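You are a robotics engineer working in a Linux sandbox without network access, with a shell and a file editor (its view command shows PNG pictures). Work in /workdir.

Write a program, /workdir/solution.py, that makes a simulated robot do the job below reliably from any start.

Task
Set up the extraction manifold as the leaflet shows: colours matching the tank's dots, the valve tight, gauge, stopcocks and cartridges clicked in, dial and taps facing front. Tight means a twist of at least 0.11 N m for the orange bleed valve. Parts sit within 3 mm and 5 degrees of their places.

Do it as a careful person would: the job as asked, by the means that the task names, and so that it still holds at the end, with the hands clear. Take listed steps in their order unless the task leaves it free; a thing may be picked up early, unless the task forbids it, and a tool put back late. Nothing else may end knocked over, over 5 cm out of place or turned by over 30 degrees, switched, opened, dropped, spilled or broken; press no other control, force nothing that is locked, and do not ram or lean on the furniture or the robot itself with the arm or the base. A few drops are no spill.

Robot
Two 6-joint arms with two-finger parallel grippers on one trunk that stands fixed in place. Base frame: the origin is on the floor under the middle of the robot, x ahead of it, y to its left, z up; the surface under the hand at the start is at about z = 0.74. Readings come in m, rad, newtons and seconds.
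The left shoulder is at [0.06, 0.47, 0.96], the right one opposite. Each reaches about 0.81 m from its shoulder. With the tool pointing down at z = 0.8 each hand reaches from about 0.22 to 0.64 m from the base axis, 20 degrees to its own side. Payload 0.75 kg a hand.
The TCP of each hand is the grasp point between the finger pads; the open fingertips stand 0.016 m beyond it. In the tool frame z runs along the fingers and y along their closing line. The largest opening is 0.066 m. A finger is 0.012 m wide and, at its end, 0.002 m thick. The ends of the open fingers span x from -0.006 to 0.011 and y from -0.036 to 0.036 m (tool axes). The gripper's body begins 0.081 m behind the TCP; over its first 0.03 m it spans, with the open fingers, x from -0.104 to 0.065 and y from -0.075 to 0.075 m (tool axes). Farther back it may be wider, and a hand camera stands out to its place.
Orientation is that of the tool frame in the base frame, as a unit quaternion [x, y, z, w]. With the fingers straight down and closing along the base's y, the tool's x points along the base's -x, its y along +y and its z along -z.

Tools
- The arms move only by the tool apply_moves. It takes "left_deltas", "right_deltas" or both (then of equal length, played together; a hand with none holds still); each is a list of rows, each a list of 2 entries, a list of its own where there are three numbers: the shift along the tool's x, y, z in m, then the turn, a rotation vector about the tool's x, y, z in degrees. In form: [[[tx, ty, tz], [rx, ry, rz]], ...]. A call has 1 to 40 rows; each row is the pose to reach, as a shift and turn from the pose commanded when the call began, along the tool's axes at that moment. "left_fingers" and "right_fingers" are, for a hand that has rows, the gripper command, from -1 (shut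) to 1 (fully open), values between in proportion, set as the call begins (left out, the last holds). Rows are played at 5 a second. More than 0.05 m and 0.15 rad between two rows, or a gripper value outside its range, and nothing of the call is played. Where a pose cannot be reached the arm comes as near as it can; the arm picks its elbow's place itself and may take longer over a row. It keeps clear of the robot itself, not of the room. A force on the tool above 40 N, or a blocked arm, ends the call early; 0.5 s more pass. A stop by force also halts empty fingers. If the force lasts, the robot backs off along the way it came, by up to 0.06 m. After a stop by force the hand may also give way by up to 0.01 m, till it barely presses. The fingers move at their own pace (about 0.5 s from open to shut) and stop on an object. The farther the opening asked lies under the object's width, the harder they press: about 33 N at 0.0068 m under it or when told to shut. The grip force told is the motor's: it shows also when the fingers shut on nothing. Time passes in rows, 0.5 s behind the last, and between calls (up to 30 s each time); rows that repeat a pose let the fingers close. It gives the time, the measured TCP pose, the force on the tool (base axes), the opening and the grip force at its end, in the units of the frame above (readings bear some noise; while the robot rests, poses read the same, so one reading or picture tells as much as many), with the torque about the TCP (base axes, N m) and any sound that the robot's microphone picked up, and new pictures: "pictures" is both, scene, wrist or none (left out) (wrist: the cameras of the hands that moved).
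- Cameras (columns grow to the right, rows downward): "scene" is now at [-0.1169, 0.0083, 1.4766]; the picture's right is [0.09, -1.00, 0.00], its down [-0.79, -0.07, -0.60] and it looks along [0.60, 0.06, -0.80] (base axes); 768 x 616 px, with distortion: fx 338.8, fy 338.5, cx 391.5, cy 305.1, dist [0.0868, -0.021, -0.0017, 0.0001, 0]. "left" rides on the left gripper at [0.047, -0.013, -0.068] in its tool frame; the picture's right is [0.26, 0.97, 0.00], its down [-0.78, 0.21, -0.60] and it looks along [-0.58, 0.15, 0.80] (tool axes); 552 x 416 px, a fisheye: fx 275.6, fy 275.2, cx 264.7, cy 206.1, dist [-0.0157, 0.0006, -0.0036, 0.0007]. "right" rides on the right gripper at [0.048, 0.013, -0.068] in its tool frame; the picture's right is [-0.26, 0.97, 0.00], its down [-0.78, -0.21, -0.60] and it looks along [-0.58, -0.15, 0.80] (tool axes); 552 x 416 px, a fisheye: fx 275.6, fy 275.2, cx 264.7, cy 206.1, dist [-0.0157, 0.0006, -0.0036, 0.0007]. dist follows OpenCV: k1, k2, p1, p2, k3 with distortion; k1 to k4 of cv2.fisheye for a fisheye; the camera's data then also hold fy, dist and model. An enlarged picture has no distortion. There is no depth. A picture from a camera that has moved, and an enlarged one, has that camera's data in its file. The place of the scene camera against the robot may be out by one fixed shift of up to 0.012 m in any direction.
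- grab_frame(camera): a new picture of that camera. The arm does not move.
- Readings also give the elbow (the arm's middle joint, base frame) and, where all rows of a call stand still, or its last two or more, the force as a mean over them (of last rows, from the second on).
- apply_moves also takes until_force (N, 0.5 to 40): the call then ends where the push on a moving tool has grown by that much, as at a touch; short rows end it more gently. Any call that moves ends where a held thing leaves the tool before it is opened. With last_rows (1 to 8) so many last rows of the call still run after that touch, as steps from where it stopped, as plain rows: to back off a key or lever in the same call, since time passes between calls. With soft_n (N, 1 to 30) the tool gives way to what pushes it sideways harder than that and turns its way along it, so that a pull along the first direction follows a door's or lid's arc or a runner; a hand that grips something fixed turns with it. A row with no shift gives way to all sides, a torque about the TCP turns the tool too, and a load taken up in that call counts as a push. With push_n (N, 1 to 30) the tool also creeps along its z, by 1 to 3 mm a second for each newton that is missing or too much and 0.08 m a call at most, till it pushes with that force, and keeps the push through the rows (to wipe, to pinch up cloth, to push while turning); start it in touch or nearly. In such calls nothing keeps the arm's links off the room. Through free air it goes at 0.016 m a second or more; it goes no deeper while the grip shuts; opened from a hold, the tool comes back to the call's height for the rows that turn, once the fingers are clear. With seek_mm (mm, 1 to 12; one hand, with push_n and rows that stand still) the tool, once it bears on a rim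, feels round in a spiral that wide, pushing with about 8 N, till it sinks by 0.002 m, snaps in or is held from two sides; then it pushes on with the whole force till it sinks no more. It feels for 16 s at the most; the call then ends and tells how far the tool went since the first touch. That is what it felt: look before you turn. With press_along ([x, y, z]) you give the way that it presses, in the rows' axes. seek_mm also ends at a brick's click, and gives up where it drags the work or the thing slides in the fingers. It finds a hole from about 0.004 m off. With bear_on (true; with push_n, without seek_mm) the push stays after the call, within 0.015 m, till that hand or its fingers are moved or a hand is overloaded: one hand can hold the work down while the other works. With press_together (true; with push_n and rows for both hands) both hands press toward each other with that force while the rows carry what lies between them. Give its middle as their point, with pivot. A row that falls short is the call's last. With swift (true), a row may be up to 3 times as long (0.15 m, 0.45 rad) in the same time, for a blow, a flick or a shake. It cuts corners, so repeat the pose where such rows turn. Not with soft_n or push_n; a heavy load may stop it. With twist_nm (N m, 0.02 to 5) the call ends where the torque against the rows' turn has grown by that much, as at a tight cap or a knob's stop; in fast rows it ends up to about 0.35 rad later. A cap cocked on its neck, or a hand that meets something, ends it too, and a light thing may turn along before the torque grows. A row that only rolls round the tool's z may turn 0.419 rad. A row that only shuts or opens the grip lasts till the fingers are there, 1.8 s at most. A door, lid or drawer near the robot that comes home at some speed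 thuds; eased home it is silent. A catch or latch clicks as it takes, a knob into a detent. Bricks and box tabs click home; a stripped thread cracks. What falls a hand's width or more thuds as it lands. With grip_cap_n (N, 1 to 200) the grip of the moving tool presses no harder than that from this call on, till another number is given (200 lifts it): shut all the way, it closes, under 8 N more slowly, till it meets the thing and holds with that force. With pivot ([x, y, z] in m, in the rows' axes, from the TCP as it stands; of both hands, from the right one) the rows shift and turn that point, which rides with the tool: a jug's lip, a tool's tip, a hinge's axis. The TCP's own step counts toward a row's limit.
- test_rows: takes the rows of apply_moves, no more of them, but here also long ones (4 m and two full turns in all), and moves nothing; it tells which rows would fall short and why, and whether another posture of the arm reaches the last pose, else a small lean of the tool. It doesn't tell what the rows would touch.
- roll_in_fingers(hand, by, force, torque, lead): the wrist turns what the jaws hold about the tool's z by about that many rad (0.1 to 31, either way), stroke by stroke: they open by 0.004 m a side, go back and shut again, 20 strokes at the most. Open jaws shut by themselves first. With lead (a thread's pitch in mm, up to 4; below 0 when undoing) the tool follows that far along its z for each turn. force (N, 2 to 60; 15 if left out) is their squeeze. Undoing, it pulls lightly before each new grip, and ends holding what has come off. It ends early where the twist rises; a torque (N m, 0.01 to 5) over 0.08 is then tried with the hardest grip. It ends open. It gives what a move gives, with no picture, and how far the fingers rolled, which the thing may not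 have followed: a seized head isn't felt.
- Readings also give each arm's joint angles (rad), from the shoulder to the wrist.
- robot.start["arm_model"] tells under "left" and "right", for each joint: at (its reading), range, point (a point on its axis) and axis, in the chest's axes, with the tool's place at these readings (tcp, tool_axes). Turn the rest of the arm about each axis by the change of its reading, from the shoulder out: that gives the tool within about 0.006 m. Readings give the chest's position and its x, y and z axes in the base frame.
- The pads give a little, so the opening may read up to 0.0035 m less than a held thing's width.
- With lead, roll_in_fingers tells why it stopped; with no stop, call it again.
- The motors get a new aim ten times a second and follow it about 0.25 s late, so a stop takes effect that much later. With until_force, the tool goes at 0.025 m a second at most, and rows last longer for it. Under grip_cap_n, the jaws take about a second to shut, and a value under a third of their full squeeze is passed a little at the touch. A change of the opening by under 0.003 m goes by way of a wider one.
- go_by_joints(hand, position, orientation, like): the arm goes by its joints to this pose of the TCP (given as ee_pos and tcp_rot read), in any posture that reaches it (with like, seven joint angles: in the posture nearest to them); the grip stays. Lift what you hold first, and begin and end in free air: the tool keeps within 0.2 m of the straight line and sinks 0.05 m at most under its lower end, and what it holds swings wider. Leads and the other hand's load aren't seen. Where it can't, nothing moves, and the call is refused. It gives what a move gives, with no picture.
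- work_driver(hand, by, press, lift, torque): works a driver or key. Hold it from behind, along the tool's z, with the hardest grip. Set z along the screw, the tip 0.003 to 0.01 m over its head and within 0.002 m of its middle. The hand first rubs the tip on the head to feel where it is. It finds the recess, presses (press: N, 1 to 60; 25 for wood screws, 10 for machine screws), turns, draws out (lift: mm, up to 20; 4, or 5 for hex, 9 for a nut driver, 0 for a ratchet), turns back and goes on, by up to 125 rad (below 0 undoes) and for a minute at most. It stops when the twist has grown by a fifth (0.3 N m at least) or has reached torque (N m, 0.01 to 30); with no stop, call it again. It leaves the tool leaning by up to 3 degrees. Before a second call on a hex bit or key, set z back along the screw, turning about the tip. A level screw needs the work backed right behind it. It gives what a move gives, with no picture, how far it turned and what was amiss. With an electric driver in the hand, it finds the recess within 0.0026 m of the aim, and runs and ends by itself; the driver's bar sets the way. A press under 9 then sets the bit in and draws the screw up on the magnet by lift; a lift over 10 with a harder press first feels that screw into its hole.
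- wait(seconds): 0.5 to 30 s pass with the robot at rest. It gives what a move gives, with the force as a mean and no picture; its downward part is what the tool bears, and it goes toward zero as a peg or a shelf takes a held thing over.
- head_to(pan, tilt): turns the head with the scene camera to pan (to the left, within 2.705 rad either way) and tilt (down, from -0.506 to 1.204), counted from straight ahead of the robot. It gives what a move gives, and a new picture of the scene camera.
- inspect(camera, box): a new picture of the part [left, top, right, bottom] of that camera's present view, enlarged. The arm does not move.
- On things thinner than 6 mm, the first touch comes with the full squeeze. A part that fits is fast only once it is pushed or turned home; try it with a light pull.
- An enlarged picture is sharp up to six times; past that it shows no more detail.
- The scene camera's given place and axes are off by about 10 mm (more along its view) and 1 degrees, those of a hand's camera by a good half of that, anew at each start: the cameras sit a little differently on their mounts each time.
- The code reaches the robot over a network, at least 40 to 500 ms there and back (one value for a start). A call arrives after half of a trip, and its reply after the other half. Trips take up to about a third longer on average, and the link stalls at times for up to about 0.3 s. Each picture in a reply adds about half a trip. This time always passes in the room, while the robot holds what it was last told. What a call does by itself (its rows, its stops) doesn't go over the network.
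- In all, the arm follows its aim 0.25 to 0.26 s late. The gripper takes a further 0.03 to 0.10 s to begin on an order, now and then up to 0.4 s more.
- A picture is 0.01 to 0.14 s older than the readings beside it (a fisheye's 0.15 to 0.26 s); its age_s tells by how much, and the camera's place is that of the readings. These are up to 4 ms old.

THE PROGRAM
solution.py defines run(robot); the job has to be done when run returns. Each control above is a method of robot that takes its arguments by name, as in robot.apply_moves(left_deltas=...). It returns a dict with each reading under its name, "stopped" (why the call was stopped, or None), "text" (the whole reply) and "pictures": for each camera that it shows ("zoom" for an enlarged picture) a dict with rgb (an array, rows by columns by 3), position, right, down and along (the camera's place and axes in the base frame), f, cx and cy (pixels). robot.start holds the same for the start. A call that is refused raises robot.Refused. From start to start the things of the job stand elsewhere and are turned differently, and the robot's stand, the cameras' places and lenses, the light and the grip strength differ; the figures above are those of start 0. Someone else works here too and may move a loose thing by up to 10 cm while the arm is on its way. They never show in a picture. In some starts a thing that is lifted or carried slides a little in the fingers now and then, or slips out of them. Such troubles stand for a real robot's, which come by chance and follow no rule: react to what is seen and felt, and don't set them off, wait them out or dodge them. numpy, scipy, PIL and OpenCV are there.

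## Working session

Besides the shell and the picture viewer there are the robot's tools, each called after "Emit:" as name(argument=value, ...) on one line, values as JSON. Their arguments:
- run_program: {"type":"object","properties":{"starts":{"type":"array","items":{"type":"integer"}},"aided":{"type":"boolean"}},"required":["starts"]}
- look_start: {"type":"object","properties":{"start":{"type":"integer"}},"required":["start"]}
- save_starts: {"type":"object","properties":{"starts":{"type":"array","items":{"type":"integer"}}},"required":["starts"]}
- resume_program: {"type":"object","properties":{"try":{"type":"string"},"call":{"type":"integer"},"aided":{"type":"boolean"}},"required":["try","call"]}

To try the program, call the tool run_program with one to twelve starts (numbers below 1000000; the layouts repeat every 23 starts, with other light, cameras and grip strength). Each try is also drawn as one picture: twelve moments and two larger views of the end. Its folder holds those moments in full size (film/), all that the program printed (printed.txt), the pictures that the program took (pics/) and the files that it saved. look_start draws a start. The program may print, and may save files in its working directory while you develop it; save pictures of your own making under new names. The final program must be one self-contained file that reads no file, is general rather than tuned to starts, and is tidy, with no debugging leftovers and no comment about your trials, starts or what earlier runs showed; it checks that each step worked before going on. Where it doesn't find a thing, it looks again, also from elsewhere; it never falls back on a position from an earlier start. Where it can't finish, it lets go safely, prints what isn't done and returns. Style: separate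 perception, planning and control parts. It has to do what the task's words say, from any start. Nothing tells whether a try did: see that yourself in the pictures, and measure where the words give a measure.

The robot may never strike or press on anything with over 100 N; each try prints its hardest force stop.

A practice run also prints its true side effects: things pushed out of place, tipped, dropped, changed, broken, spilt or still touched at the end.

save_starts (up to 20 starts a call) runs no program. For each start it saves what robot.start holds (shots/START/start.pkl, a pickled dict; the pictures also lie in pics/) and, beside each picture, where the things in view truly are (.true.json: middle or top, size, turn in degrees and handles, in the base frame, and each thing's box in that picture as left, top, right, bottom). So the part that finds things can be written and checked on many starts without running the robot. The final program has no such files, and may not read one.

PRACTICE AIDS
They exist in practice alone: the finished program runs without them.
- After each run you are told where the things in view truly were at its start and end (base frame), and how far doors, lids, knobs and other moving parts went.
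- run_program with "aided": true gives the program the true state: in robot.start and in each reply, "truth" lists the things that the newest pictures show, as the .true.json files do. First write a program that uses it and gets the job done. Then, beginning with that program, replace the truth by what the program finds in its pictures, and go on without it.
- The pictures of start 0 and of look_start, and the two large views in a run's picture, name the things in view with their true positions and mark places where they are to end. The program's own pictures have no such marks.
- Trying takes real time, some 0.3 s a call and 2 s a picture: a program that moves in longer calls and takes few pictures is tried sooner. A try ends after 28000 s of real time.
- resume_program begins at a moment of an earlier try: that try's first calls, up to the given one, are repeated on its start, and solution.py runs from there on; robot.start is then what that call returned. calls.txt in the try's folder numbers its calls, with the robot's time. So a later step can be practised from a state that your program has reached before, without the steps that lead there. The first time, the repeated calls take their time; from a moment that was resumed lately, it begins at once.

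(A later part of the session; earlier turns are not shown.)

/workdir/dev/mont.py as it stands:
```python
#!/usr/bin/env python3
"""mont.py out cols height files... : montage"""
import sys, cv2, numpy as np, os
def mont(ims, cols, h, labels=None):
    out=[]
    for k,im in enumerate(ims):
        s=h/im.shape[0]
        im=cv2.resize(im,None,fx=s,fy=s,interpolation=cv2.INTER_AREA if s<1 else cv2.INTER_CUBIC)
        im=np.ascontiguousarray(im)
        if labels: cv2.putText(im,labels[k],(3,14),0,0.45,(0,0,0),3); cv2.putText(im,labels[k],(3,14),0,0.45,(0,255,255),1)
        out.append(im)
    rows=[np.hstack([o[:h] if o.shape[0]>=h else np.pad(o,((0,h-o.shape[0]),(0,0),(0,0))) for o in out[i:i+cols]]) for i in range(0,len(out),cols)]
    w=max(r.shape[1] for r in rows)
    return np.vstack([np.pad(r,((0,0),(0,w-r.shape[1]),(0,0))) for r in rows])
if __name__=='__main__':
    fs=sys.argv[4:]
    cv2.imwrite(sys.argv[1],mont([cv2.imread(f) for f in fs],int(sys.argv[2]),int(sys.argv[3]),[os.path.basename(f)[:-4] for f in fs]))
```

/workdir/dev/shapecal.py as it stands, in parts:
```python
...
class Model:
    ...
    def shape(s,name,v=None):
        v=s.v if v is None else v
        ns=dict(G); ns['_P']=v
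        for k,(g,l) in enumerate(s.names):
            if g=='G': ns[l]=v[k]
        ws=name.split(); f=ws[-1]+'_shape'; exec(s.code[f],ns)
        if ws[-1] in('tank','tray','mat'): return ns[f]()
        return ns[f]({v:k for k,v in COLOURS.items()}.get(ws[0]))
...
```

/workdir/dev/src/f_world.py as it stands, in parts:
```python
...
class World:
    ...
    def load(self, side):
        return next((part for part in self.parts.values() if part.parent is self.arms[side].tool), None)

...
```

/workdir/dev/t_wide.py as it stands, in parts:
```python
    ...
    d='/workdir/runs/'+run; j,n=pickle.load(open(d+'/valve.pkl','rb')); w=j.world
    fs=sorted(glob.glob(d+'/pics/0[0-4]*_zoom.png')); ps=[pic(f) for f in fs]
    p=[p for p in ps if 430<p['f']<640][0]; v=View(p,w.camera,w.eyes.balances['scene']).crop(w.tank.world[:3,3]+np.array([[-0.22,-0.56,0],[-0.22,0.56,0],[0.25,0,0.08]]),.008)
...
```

View /workdir/runs/050_start83/film.png

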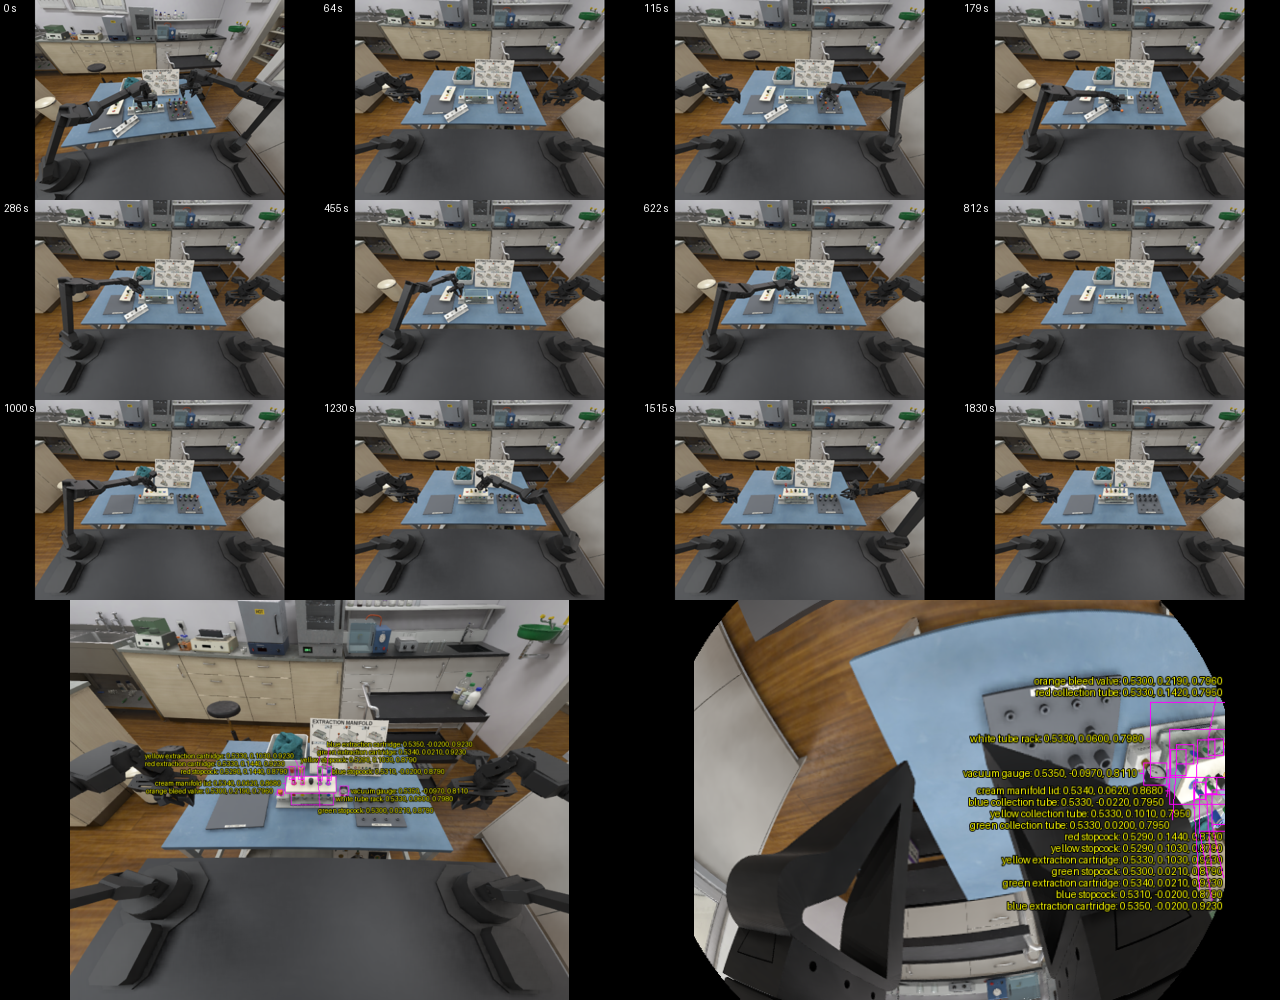

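```bash
cd /workdir; cat > dev/pv <<'E'
#!/bin/bash
# pv RUN from to cols height : montage of the program's pictures
d=/workdir/runs/$1/pics
python3 /workdir/dev/mont.py /tmp/m.png ${4:-8} ${5:-200} $(ls $d | grep png | sort -n | awk -F_ -v a=$2 -v b=$3 -v d=$d '$1+0>=a && $1+0<=b{print d"/"$0}')
E
chmod +x dev/pv; ls runs/050_start83/pics | grep png | sort -n | tail -90 | sed 's/_zoom.png//' | tr '\n' ' '; dev/pv 050_start83 1130 1400 9 170
```

```text
1086 1095 1096 1100 1101 1107 1108 1109 1110 1111 1112 1115 1116 1123 1124 1125 1126 1127 1128 1131 1132 1138 1139 1140 1141 1142 1143 1146 1147 1153 1154 1155 1156 1157 1158 1161 1169 1175 1176 1181 1182 1201 1202 1206 1215 1216 1220 1221 1227 1228 1229 1230 1231 1232 1235 1243 1250 1251 1256 1257 1269 1270 1274 1285 1286 1290 1291 1297 1298 1299 1300 1301 1302 1305 1306 1312 1313 1314 1315 1316 1317 1321 1329 1335 1336 1341 1342 1368 1369 1372 
```

View /tmp/m.png

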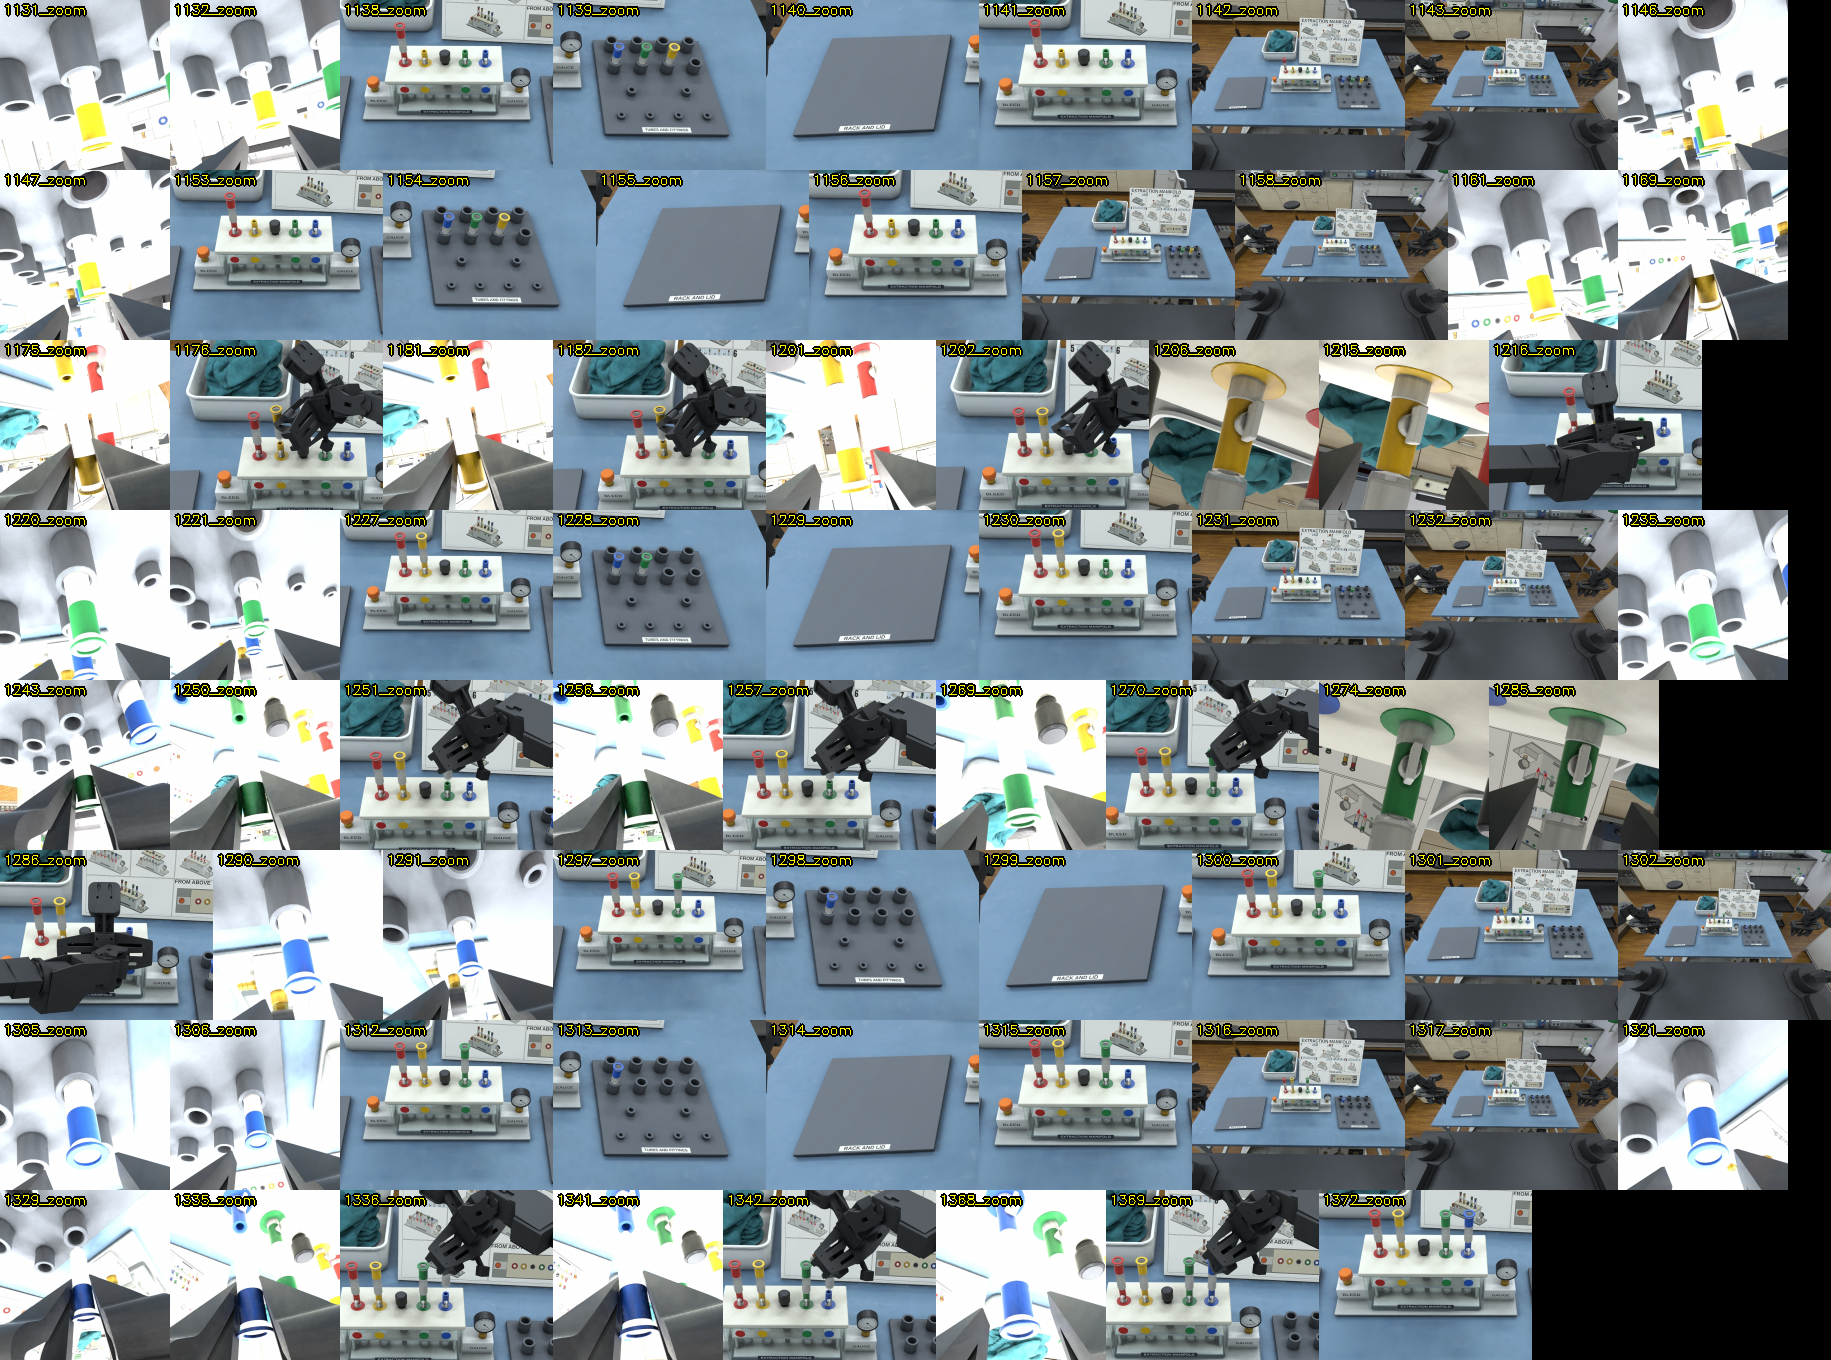

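```bash
cd /workdir; cat > dev/t_expo.py <<'E'
import glob,json,cv2,numpy as np,os,sys
for d in sorted(glob.glob('/workdir/runs/%s*'%sys.argv[1])):
    rows=[]
    fs=sorted(glob.glob(d+'/pics/*_zoom.png'),key=lambda f:int(os.path.basename(f).split('_')[0]))
    out=''
    for f in fs:
        j=json.load(open(f[:-3]+'json'))
        if j['position'][2]>1.3: continue
        im=cv2.imread(f,cv2.IMREAD_REDUCED_COLOR_4); out+=str(min(int((im.max(2)>250).mean()*10),9))
    st=[ '%s %d/%.2f'%(c,np.median(im),(im.max(2)>250).mean()) for c in ('scene','left','right') for im in [cv2.imread(d+'/pics/000_%s.png'%c)] if im is not None]
    print(os.path.basename(d),st,out)
E
python3 dev/t_expo.py 050; ls runs/050_start83/pics | sort -n | head; sed -n 170,296p dev/src/d_fit.py
```

```text
050_start104 ['scene 91/0.00', 'left 124/0.01', 'right 127/0.06'] 000000000000000000000000000000020000000000000000000000010000000000000101001000011400123002021300000000000000000000000000000000000000000000
050_start109 ['scene 121/0.05', 'left 124/0.00', 'right 154/0.23'] 00000000000200000000000000000000000000100110000000000201100000000000000000000000000000000000000100000000000000000001001000000000000000000000000
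050_start20 ['scene 72/0.00', 'left 141/0.03', 'right 113/0.00'] 0000000000000000001000000100000000010000000000000000000000000110020012000010000000020000000000000010000000000000
050_start21 ['scene 89/0.00', 'left 130/0.00', 'right 107/0.00'] 00000000000000000000000000000000000000000000000000000000000000000000000000010000000000000000000000000010000000000000000000000000000
050_start22 ['scene 98/0.01', 'left 100/0.00', 'right 81/0.00'] 0000000000000000000100010000000000000000000000000000000000000000000000000000100000000100000000001000000000002000010000000000000000000000000000000000000001000000000000000000000000000000000010000001000000000000000000000000000000001000000000000000000000000000000000000000002000000000000000000000000000000000000010001000000040200000000000000000100000100000000000000000000
050_start83 ['scene 91/0.00', 'left 125/0.00', 'right 252/0.59'] 00043300067612078000000000001355500000647777844778765569000004569000000000078237790000003755566700000665658545668656666800544545554466700554365600644443556
050_start92 ['scene 126/0.04', 'left 194/0.41', 'right 143/0.00'] 022000111000000015112212122000000000021110000000000000004312100000011111111000005512040000000000000000000032230000022000000000000
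050_start94 ['scene 115/0.02', 'left 171/0.30', 'right 86/0.01'] 001000111000000030000000124323323000000000000011111010000011110000001210000001130000001111122100000624450030144244287004100013200000322100000230021200000021132
050_start97 ['scene 104/0.00', 'left 129/0.02', 'right 119/0.00'] 000000000000000000100000000000000000000000000000000000000000000002010000010010111000200000001020000000000000001000000000010000031
050_start99 ['scene 89/0.00', 'left 122/0.02', 'right 118/0.02'] 00000000000000000000000100000000000010000000000000000000000000000000000000000000000000020320000000000000000000000000000
000_left.json
000_left.png
000_right.json
000_right.png
000_scene.json
000_scene.png
009_scene.json
009_scene.png
011_zoom.json
011_zoom.png
        self._blurred, self._scores = {}, {}

    def crop(self, points, margin):
        """Keep only what lies within the margin round the points."""
        pixels = self.project(points)
        pad = 20 + self.f * margin / np.linalg.norm(points - self.camera.world[:3, 3], axis=1).min()
        low = np.clip(pixels.min(0) - pad, 0, self.size - 16).astype(int)
        high = np.clip(pixels.max(0) + pad, low + 16, self.size).astype(int)
        self.image, self.centre, self.size = self.image[low[1]:high[1], low[0]:high[0]].copy(), self.centre - low, high - low
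        return self

    def project(self, points):
        p = apply(inv(self.camera.world), points)
        return self.centre + self.f * p[..., :2] / np.maximum(p[..., 2:], 1e-6)

    def rays(self, pixels):
        p = (np.asarray(pixels, float) - self.centre) / self.f
        return unit(np.concatenate([p, np.ones(p.shape[:-1] + (1,))], -1)) @ self.camera.world[:3, :3].T

    def at_height(self, pixels, z):
        eye, rays = self.camera.world[:3, 3], self.rays(pixels)
        return eye + rays * (z - eye[2]) / rays[..., 2:]

    def holds(self, pixels, margin=0):
        return ((pixels >= margin) & (pixels <= self.size - 1 - margin)).all(-1)

    def colours(self, pixels, blur):
        blur = round(blur * 2) / 2
        if blur not in self._blurred:
            self._blurred[blur] = cv2.GaussianBlur(self.image, (0, 0), max(blur, 0.6))
        if pixels is None:
            return self._blurred[blur]
        return cv2.remap(self._blurred[blur], pixels.astype(np.float32), None, cv2.INTER_LINEAR,
                         borderMode=cv2.BORDER_REPLICATE)

    def balance(self, things):
        """The gain for each channel that gives the table its known colour."""
        pixels = np.mgrid[:self.size[0]:8, :self.size[1]:8].reshape(2, -1).T
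        x, y, _ = self.at_height(pixels, TABLE_TOP).T
        pixels = pixels[(self.cast(things, pixels)[1] == TABLE) & (x > 0.3) & (x < 0.8) & (np.abs(y) < 0.5)]
        rgb = self.image[pixels[:, 1], pixels[:, 0]]
        if len(rgb) < 200:
            return np.ones(3)
        blueness = rgb[:, 2] - rgb[:, 0]
        return np.clip(self.TABLE_COLOUR / np.median(rgb[blueness >= np.median(blueness)], axis=0), 0.6, 1.6)

    def paints_within(self, radius):
        """Coarse maps of where each paint is near, followed by maps of where something else is near."""
        cell = max(1, round(radius / 2))
        fine = max(1, min(cell, 2))
        if fine not in self._scores:
            self._scores[fine] = paint_scores(cv2.resize(self.colours(None, 0.6), None, fx=1 / fine, fy=1 / fine,
                                                         interpolation=cv2.INTER_AREA))
        scores = np.dstack([self._scores[fine], 1 - self._scores[fine]])
        scores = cv2.dilate(scores, np.ones((math.ceil(cell / fine),) * 2, np.uint8))
        scores = cv2.resize(scores, None, fx=fine / cell, fy=fine / cell, interpolation=cv2.INTER_NEAREST_EXACT)
        scores = cv2.GaussianBlur(cv2.dilate(scores, np.ones((3, 3), np.uint8)), (3, 3), 0)
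        return cell, np.pad(scores, ((1, 1), (1, 1), (0, 0)), constant_values=0.2)

    def cast(self, things, pixels):
        """Distance, paint and index of the thing that each pixel should show."""
        eye, rays = self.camera.world[:3, 3], self.rays(pixels)
        depth, paint, owner = np.full(len(rays), np.inf), np.full(len(rays), UNKNOWN), np.full(len(rays), -1)
        for k, thing in enumerate(things):
            T = inv(thing.world)
            own_eye, own_rays = apply(T, eye), rays @ T[:3, :3].T
            way = thing.shape.middle - own_eye
            near = np.flatnonzero(way @ way - np.maximum(own_rays @ way, 0) ** 2 < thing.shape.reach ** 2)
            if len(near):
                t, p = thing.shape.cast(own_eye, own_rays[near])
                front = t < depth[near]
                near = near[front]
                depth[near], paint[near], owner[near] = t[front], p[front], k
        return depth, paint, owner


class Edges:
    """The edge points of some things that a view should show, with the paints at their two sides."""

    SLACK = 1.4

    def __init__(self, view, targets, things, spacing=9):
        self.view, self.targets = view, targets
        C = view.camera.world
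        eye = C[:3, 3]
        found = []
        for k, thing in enumerate(targets):
            T = thing.world
            own, along = thing.shape.outline(apply(inv(T), eye), spacing / view.f)
            found.append(np.column_stack([own, apply(T, own), along @ T[:3, :3].T, np.full(len(own), k)]))
        found = np.vstack(found)
        index = np.flatnonzero(((found[:, 3:6] - eye) @ C[:3, 2] > 0.02) & view.holds(view.project(found[:, 3:6]), 4))
        own, points, along, owner = np.hsplit(found[index], [3, 6, 9])
        pixels = view.project(points)
        normals = unit(view.project(points + along * 1e-5) - pixels)[:, ::-1] * [1, -1]
        distance = np.linalg.norm(points - eye, axis=1)
        gap = np.clip(0.35 * MM * view.f / distance, 1.5, 4)[:, None]
        depth, paint, _ = view.cast(things, np.vstack([pixels, pixels + gap * normals, pixels - gap * normals]))
        depth, paint = depth.reshape(3, -1), paint.reshape(3, -1)
        clear = (depth[0] > distance - 0.4 * MM) & (depth[1:].min(0) > distance - 2 * MM - 6 * gap[:, 0] * distance / view.f)
        keep = clear & (paint[1] != paint[2]) & ~np.isin(paint[1:], VAGUE).all(0)
        self.index, self.own, self.owner = index[keep], own[keep], owner[keep, 0].astype(int)
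        self.points, self.pixels, self.normals = points[keep], pixels[keep], normals[keep]
        self.paints, self.scale = paint[1:, keep], view.f / distance[keep]

    def __len__(self):
        return len(self.points)

    def search(self, reach):
        """Look along the normals, so many pixels far, for the three likeliest edges at each point."""
        step = max(0.7, reach / 14)
        side = max(2, round(2.1 / step))
        n = math.ceil(reach / step) + side
        line = self.pixels[:, None] + self.normals[:, None] * (np.arange(-n, n + 1) * step)[None, :, None]
        across = self.normals[:, None, ::-1] * [1.5, -1.5]
        rgb = sum(self.view.colours(line + s * across, 0.6 * step) for s in (-1, 0, 1)) / 3
        change = np.linalg.norm(rgb[:, 2:] - rgb[:, :-2], axis=2)
        level = rgb[:, 1:-1].max(2)
        self.shaded = (self.paints == ROBOT).any(0) & (level.max(1) < 0.25)
        strict, mild, rows = paint_scores(rgb), paint_scores(rgb, self.SLACK), np.arange(len(self))
        first, second = (np.where(np.isin(own, VAGUE)[:, None], 1 - 0.8 * strict[rows, :, other], mild[rows, :, own])
                         for own, other in (self.paints, self.paints[::-1]))
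        before, here, after = (change[:, side - 1 + k:change.shape[1] - side + 1 + k] for k in (-1, 0, 1))
        worth = (ramp(here / (0.15 + level[:, side - 1:level.shape[1] - side + 1]), 0.02, 0.2)
                 * (0.03 + first[:, 2 * side:]) * (0.15 + second[:, :-2 * side])
                 * (here > before) * (here >= after) * self.view.holds(line[:, side:-side], 2))
        worth = worth * np.sqrt(here / (here.max(1, keepdims=True) + 1e-6))
```

```bash
cd /workdir; sed -n 155,170p dev/src/d_fit.py; ls runs/050_start92/pics | grep png | sort -n | sed 's/_zoom.png//' | awk '$1+0>250 && $1+0<470' | tr '\n' ' '; dev/pv 050_start92 270 440 10 170
```

```text
        self.cov = (self.cov + self.cov.T) / 2


class View:
    """An enlarged picture (these have no distortion) and the frame of the camera that took it."""

    TABLE_COLOUR = np.array([0.44, 0.53, 0.62])

    def __init__(self, picture, camera, balance=1.0):
        rgb = picture['rgb'] / 255
        burnt = ramp(rgb.min(2, keepdims=True), 0.85, 0.98)
        self.image = ((1 - burnt) * rgb * balance + burnt * max(np.max(balance), 0.8)).astype(np.float32)
        self.f, self.centre = picture['f'], np.array([picture['cx'], picture['cy']]) - 0.5
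        self.size = np.array(self.image.shape[1::-1])
        self.camera = camera
        self._blurred, self._scores = {}, {}
263 264 295 296 307 308 312 320 327 328 333 334 342 343 349 350 351 352 353 354 360 361 366 367 368 369 370 371 378 379 384 385 386 387 388 389 395 396 401 402 414 415 419 427 434 435 440 441 
```

View /tmp/m.png

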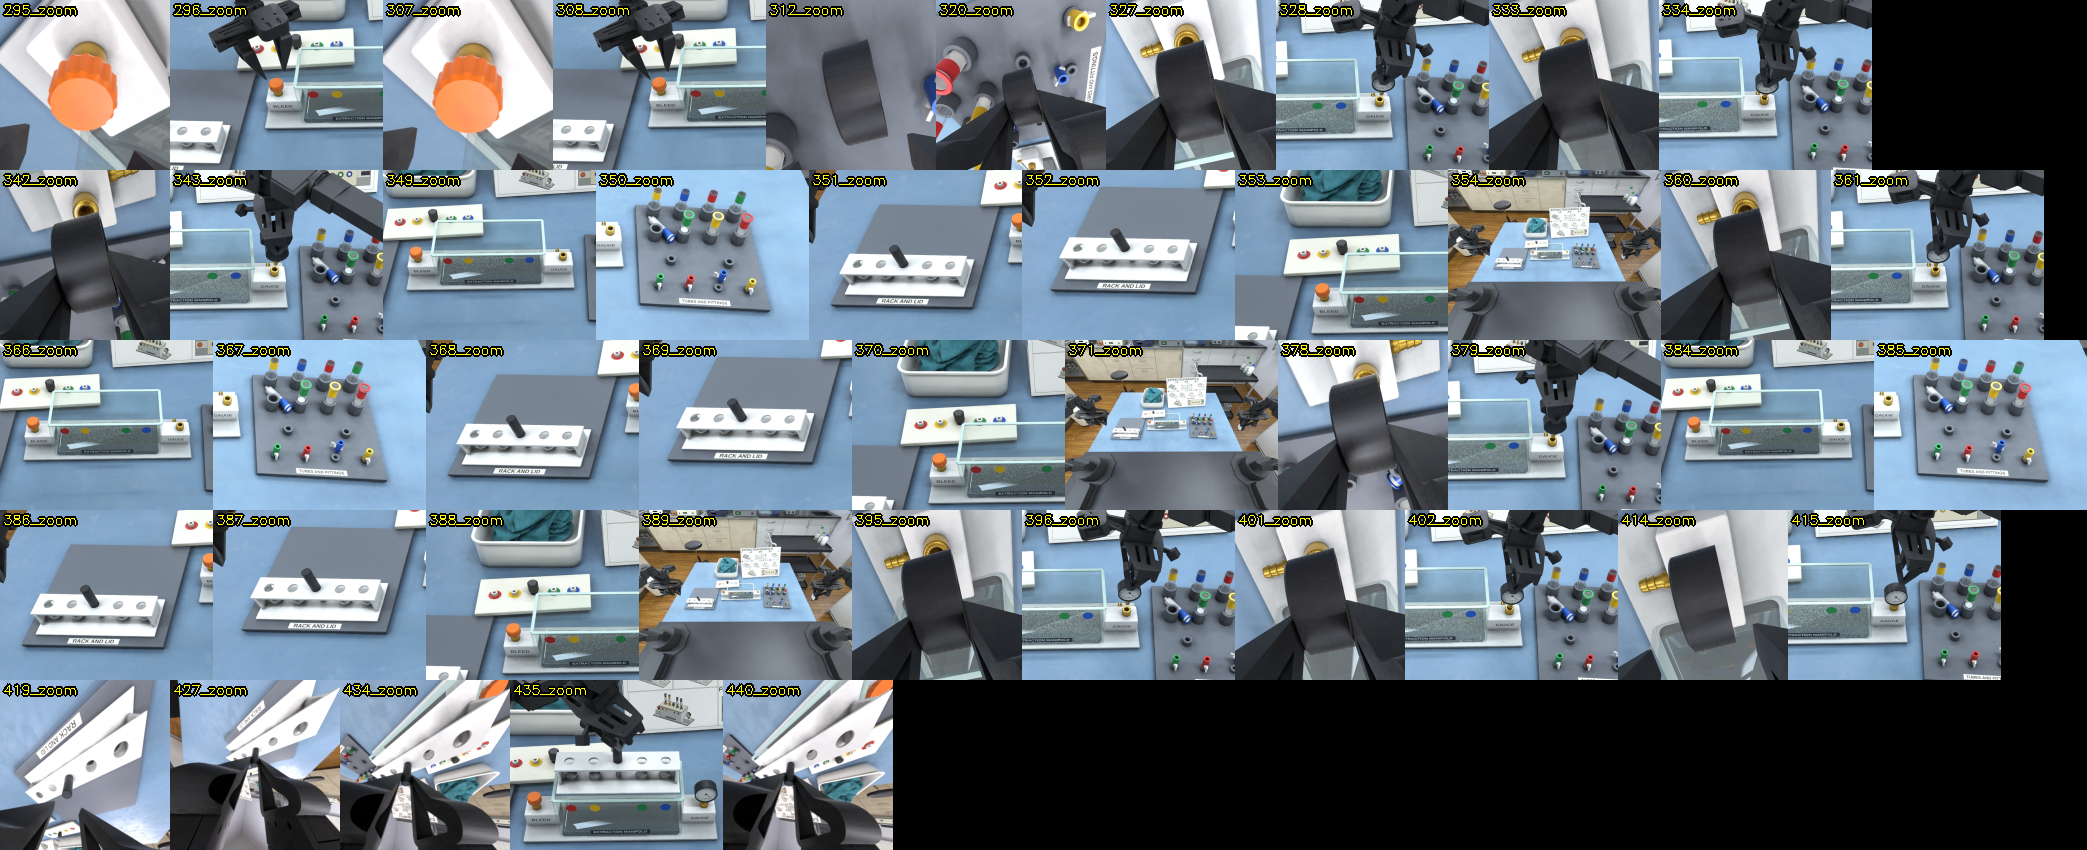

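```bash
cd /workdir; ls runs/050_start22/pics | grep png | sort -n | sed 's/_zoom.png//' | awk '$1+0>700{ if ($1-p>1) printf " %s",$1; p=$1}' | cut -c1-1500; dev/pv 050_start22 760 900 12 150
```

```text
 702 706 714 721 727 739 743 751 758 764 792 797 805 811 825 831 837 845 853 859 865 883 887 895 901 907 919 924 929 937 943 949 975 979 987 993 999 1007 1011 1014 1024 1030 1036 1044 1048 1064 1071 1079 1082 1085 1091 1096 1102 1108 1115 1118 1122 1128 1136 1141 1149 1152 1155 1161 1171 1174 1181 1186 1192 1198 1205 1208 1213 1219 1227 1231 1238 1241 1244 1250 1260 1264 1271 1276 1282 1286 1289 1295 1298 1302 1308 1316 1320 1327 1330 1333 1339 1349 1352 1360 1365 1371 1377 1384 1387 1391 1398 1406 1410 1418 1421 1424 1430 1438 1441 1445 1452 1458 1464 1470 1477 1480 1484 1491 1495 1498 1507 1513 1519 1539 1543 1555 1562 1572 1580 1589 1595 1608 1627 1637 1646 1652 1659 1670 1676 1688 1693 1705 1709 1725 1729 1745 1749 1762 1767 1775 1781 1795 1799 1807 1813 1819 1835 1839 1856 1860 1876 1880 1888 1894 1900 1929 1934 1943 1949 1957 1963 1969 1982 1986 1994 2000 2006 2025 2029 2038 2042 2050 2056 2063 2072 2076 2085 2089
```

View /tmp/m.png

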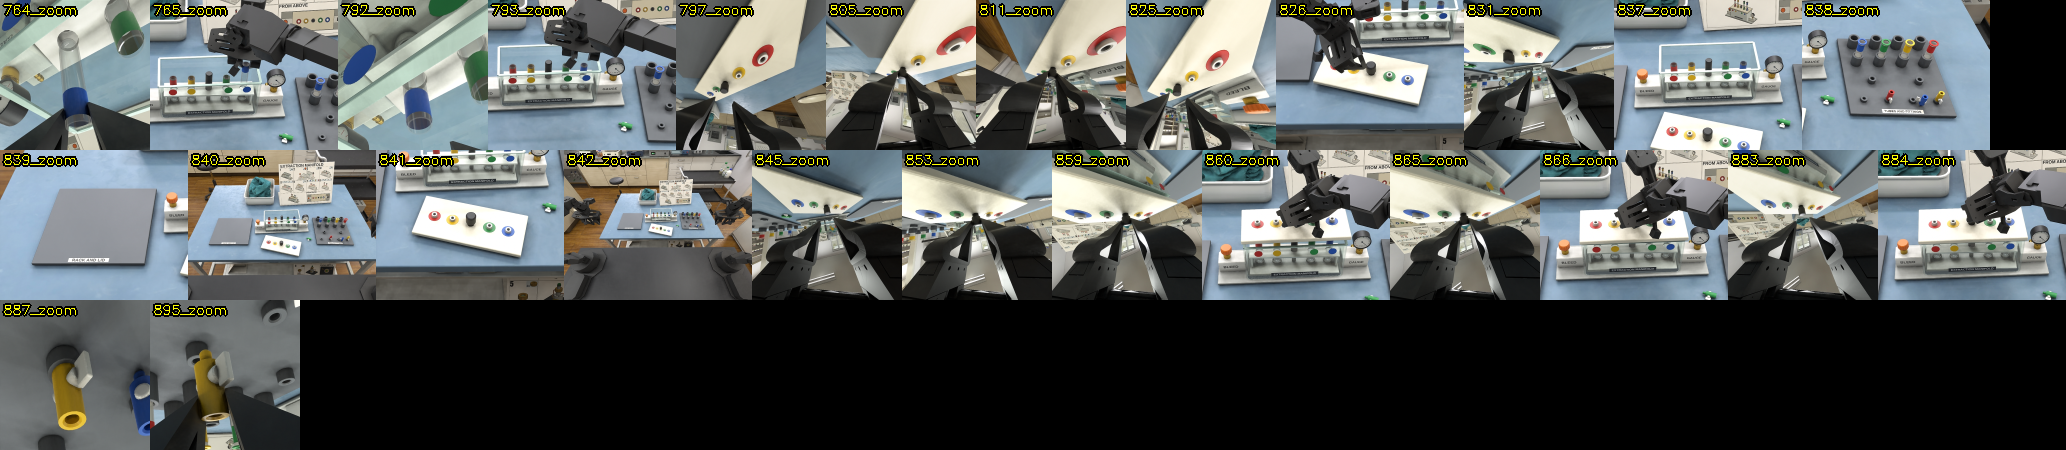

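```bash
cd /workdir; d=runs/050_start22/pics; python3 dev/mont.py /tmp/m.png 9 210 $(for k in 979 987 993 994 999 1000 1007 1008 1011 1014 1024 1030 1036 1037 1044 1048 1049 1050 1051 1052 1053 1054 1055 1056 1057 1058 1059 1060 1061 1470 1477 1480 1484 1485 1486 1487 1488 1491 1495 1498 1507 1513 1514 1519 1539; do ls $d/${k}_zoom.png 2>/dev/null; done)
```

```text
(no output)
```

View /tmp/m.png

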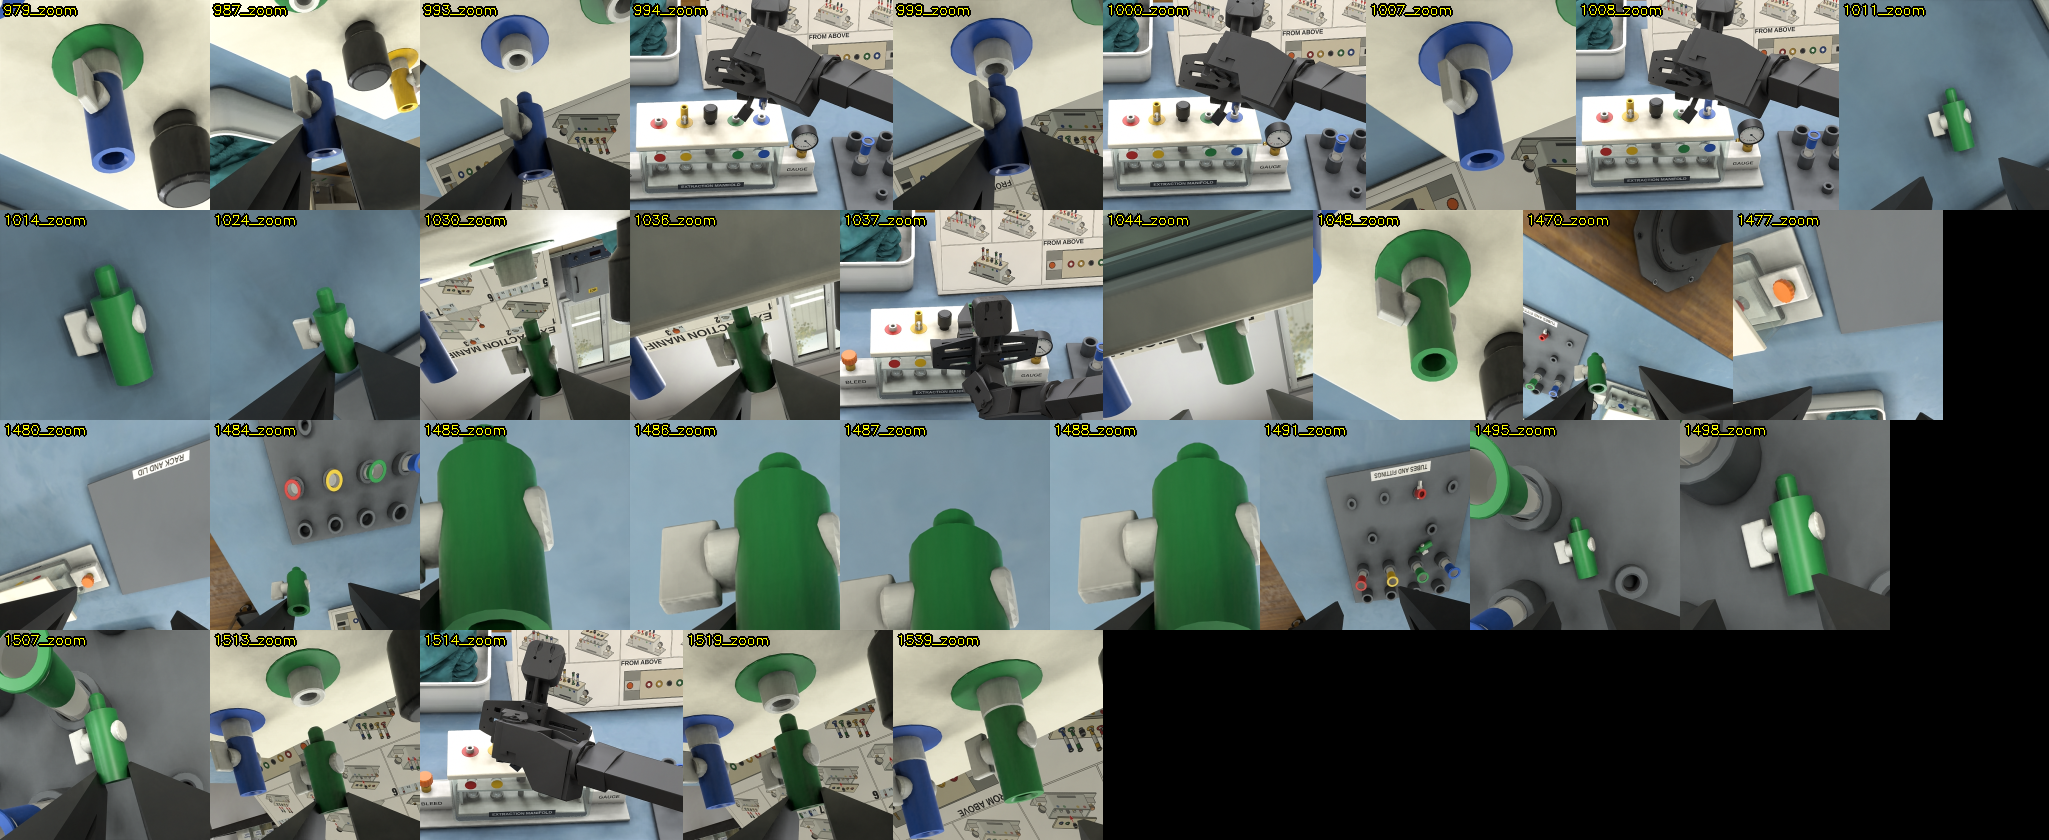

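```bash
cd /workdir; d=runs/050_start22/pics; python3 dev/mont.py /tmp/m.png 9 210 $(for k in 1048 1064 1065 1071 1079 1085 1539 1543 1555 1556 1562 1572 1580 1589 1595 1596 1608 1609 1627 1628 1637 1638 1646 1652 1653 1659 1660 1670 1676 1688 1693 1705 1709 1725 1729 1745; do ls $d/${k}_zoom.png 2>/dev/null; done); sed -n 985,1025p runs/050_start22/calls.txt | tr '\n' ';' | cut -c1-1500
```

```text
985 1186.9 s wait;986 1187.0 s inspect;987 1187.1 s inspect;988 1193.7 s apply_moves;989 1194.7 s wait;990 1194.8 s inspect;991 1195.8 s go_by_joints;992 1196.8 s wait;993 1197.7 s go_by_joints;994 1198.8 s wait;995 1199.9 s apply_moves;996 1202.0 s apply_moves;997 1202.8 s go_by_joints;998 1203.8 s wait;999 1204.6 s go_by_joints;1000 1205.7 s wait;1001 1206.5 s go_by_joints;1002 1207.5 s wait;1003 1208.7 s apply_moves;1004 1210.0 s apply_moves;1005 1211.1 s wait;1006 1211.2 s inspect;1007 1211.3 s inspect;1008 1212.7 s apply_moves;1009 1214.1 s apply_moves;1010 1215.5 s apply_moves;1011 1218.6 s apply_moves;1012 1219.7 s wait;1013 1219.7 s inspect;1014 1219.9 s inspect;1015 1220.5 s inspect;1016 1220.7 s inspect;1017 1220.8 s inspect;1018 1221.5 s inspect;1019 1224.3 s inspect;1020 1224.6 s inspect;1021 1227.7 s apply_moves;1022 1228.8 s wait;1023 1228.8 s inspect;1024 1230.8 s apply_moves;1025 1231.8 s wait;
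```

View /tmp/m.png

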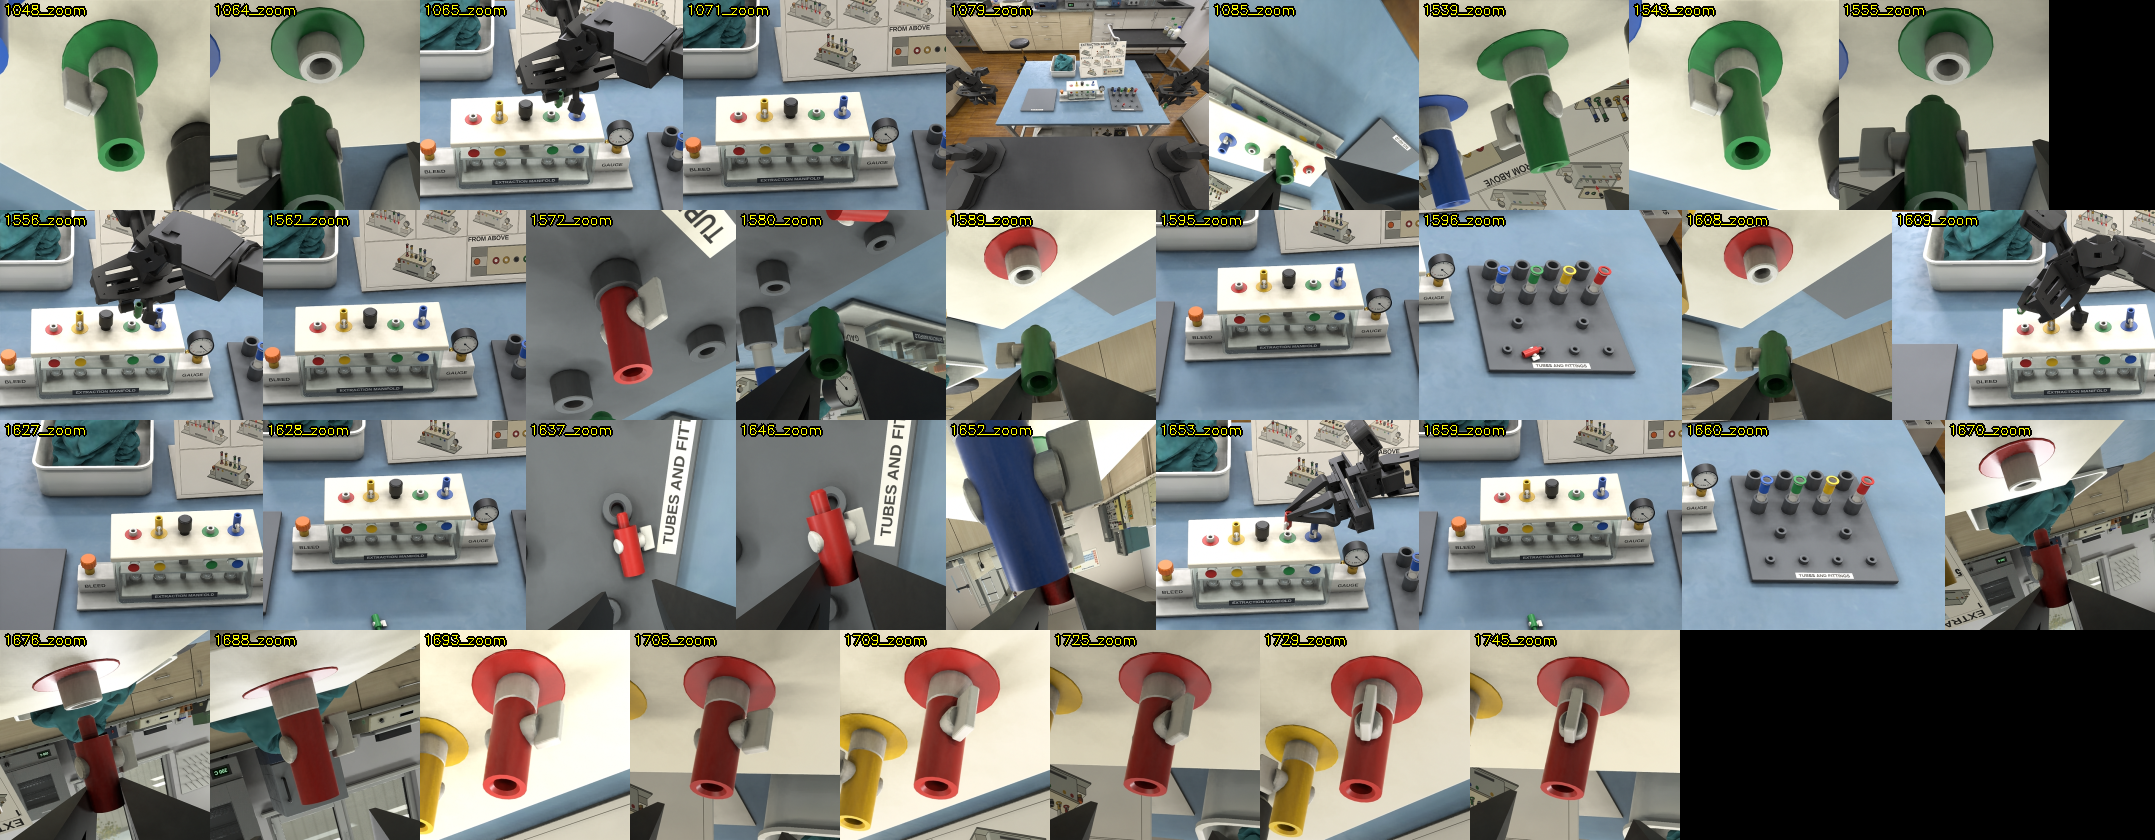

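```bash
cd /workdir; d=runs/050_start22/pics; python3 - <<'E'
import cv2
d='/workdir/runs/050_start22/pics/'
def crop(k,x0,y0,x1,y1):
    im=cv2.imread(d+'%d_zoom.png'%k); h,w=im.shape[:2]; c=im[int(y0*h):int(y1*h),int(x0*w):int(x1*w)]
    c=((c/255.)**.65*255).astype('uint8'); cv2.imwrite('/tmp/c%d.png'%k,cv2.resize(c,None,fx=3,fy=3,interpolation=cv2.INTER_CUBIC))
crop(1085,.15,.6,.55,1); crop(1484,.2,.65,.6,1); crop(1065,.45,.3,.75,.7); crop(1556,.45,.3,.75,.7); crop(1589,.2,.45,.8,1); crop(1470,.15,.55,.55,.95)
E
python3 dev/mont.py /tmp/m.png 3 400 /tmp/c1085.png /tmp/c1484.png /tmp/c1470.png /tmp/c1065.png /tmp/c1556.png /tmp/c1589.png; grep -h "PLAN.*stopcock" runs/04[4-8]*/log.txt | grep -o " h [0-9]* " | sort | uniq -c; grep -h -B3 "PRESS_HOME" runs/04[4-8]*/log.txt | grep "PLAN\|PRESS" | paste - - | awk '{print}' | grep "fast True" | sed 's/PLAN call [0-9]* //; s/pick.*PRESS_HOME.*misfit//' | head -40
```

```text
     51  h 17 
      1  h 23 
      4  h 24 
     76  h 25 
      5  h 26 
      8  h 27 
     12  h 28 
      9  h 29 
      3  h 30 
      1  h 31 
gauge right final h 44 lean 10  [ 1.6 -0.5  1.8 40.4]
green stopcock left final h 25 lean 30  [ 0.4 -0.2  0.9 11.5]
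red stopcock left final h 25 lean 20  [  0.1   0.4   1.1 -21.2]
gauge right final h 44 lean 10  [ 0.4  0.5  1.  41. ]
gauge right final h 39 lean 30  [ 0.4 -0.3  1.3 40.6]
gauge right final h 39 lean 30  [ 0.3 -0.2  0.9 26.9]
gauge right final h 44 lean 20  [ 0.7 -0.5  1.6 15.4]
yellow stopcock right final h 17 lean 60  [ 0.1 -0.   0.5  3.7]
blue stopcock right final h 17 lean 60  [ 0.3 -0.2  0.2 -6.9]
blue stopcock right final h 17 lean 60  [ 0.4 -0.2  0.2 -6.7]
blue stopcock right final h 17 lean 60  [ 0.2 -0.3  0.3 -6.5]
blue stopcock right final h 17 lean 60  [ 0.3 -0.2  0.2 -6.7]
green stopcock left final h 25 lean 30  [ 0.4 -0.2  0.8  3.3]
green stopcock right final h 25 lean 20  [ 0.3  0.2  1.3 10.5]
blue stopcock right final h 25 lean 30  [ 0.2  0.3  1.7 22.3]
yellow stopcock right final h 25 lean 40  [ 0.4 -0.1  1.8  2.7]
yellow stopcock right final h 25 lean 40  [ 0.4 -0.1  1.2  3.3]
blue stopcock right final h 25 lean 40  [  0.4  -0.7   0.8 -43.9]
red stopcock left final h 25 lean 30  [  0.4  -0.2   0.5 -39.1]
green stopcock right final h 25 lean 20  [0.2 0.1 1.7 5.1]
```

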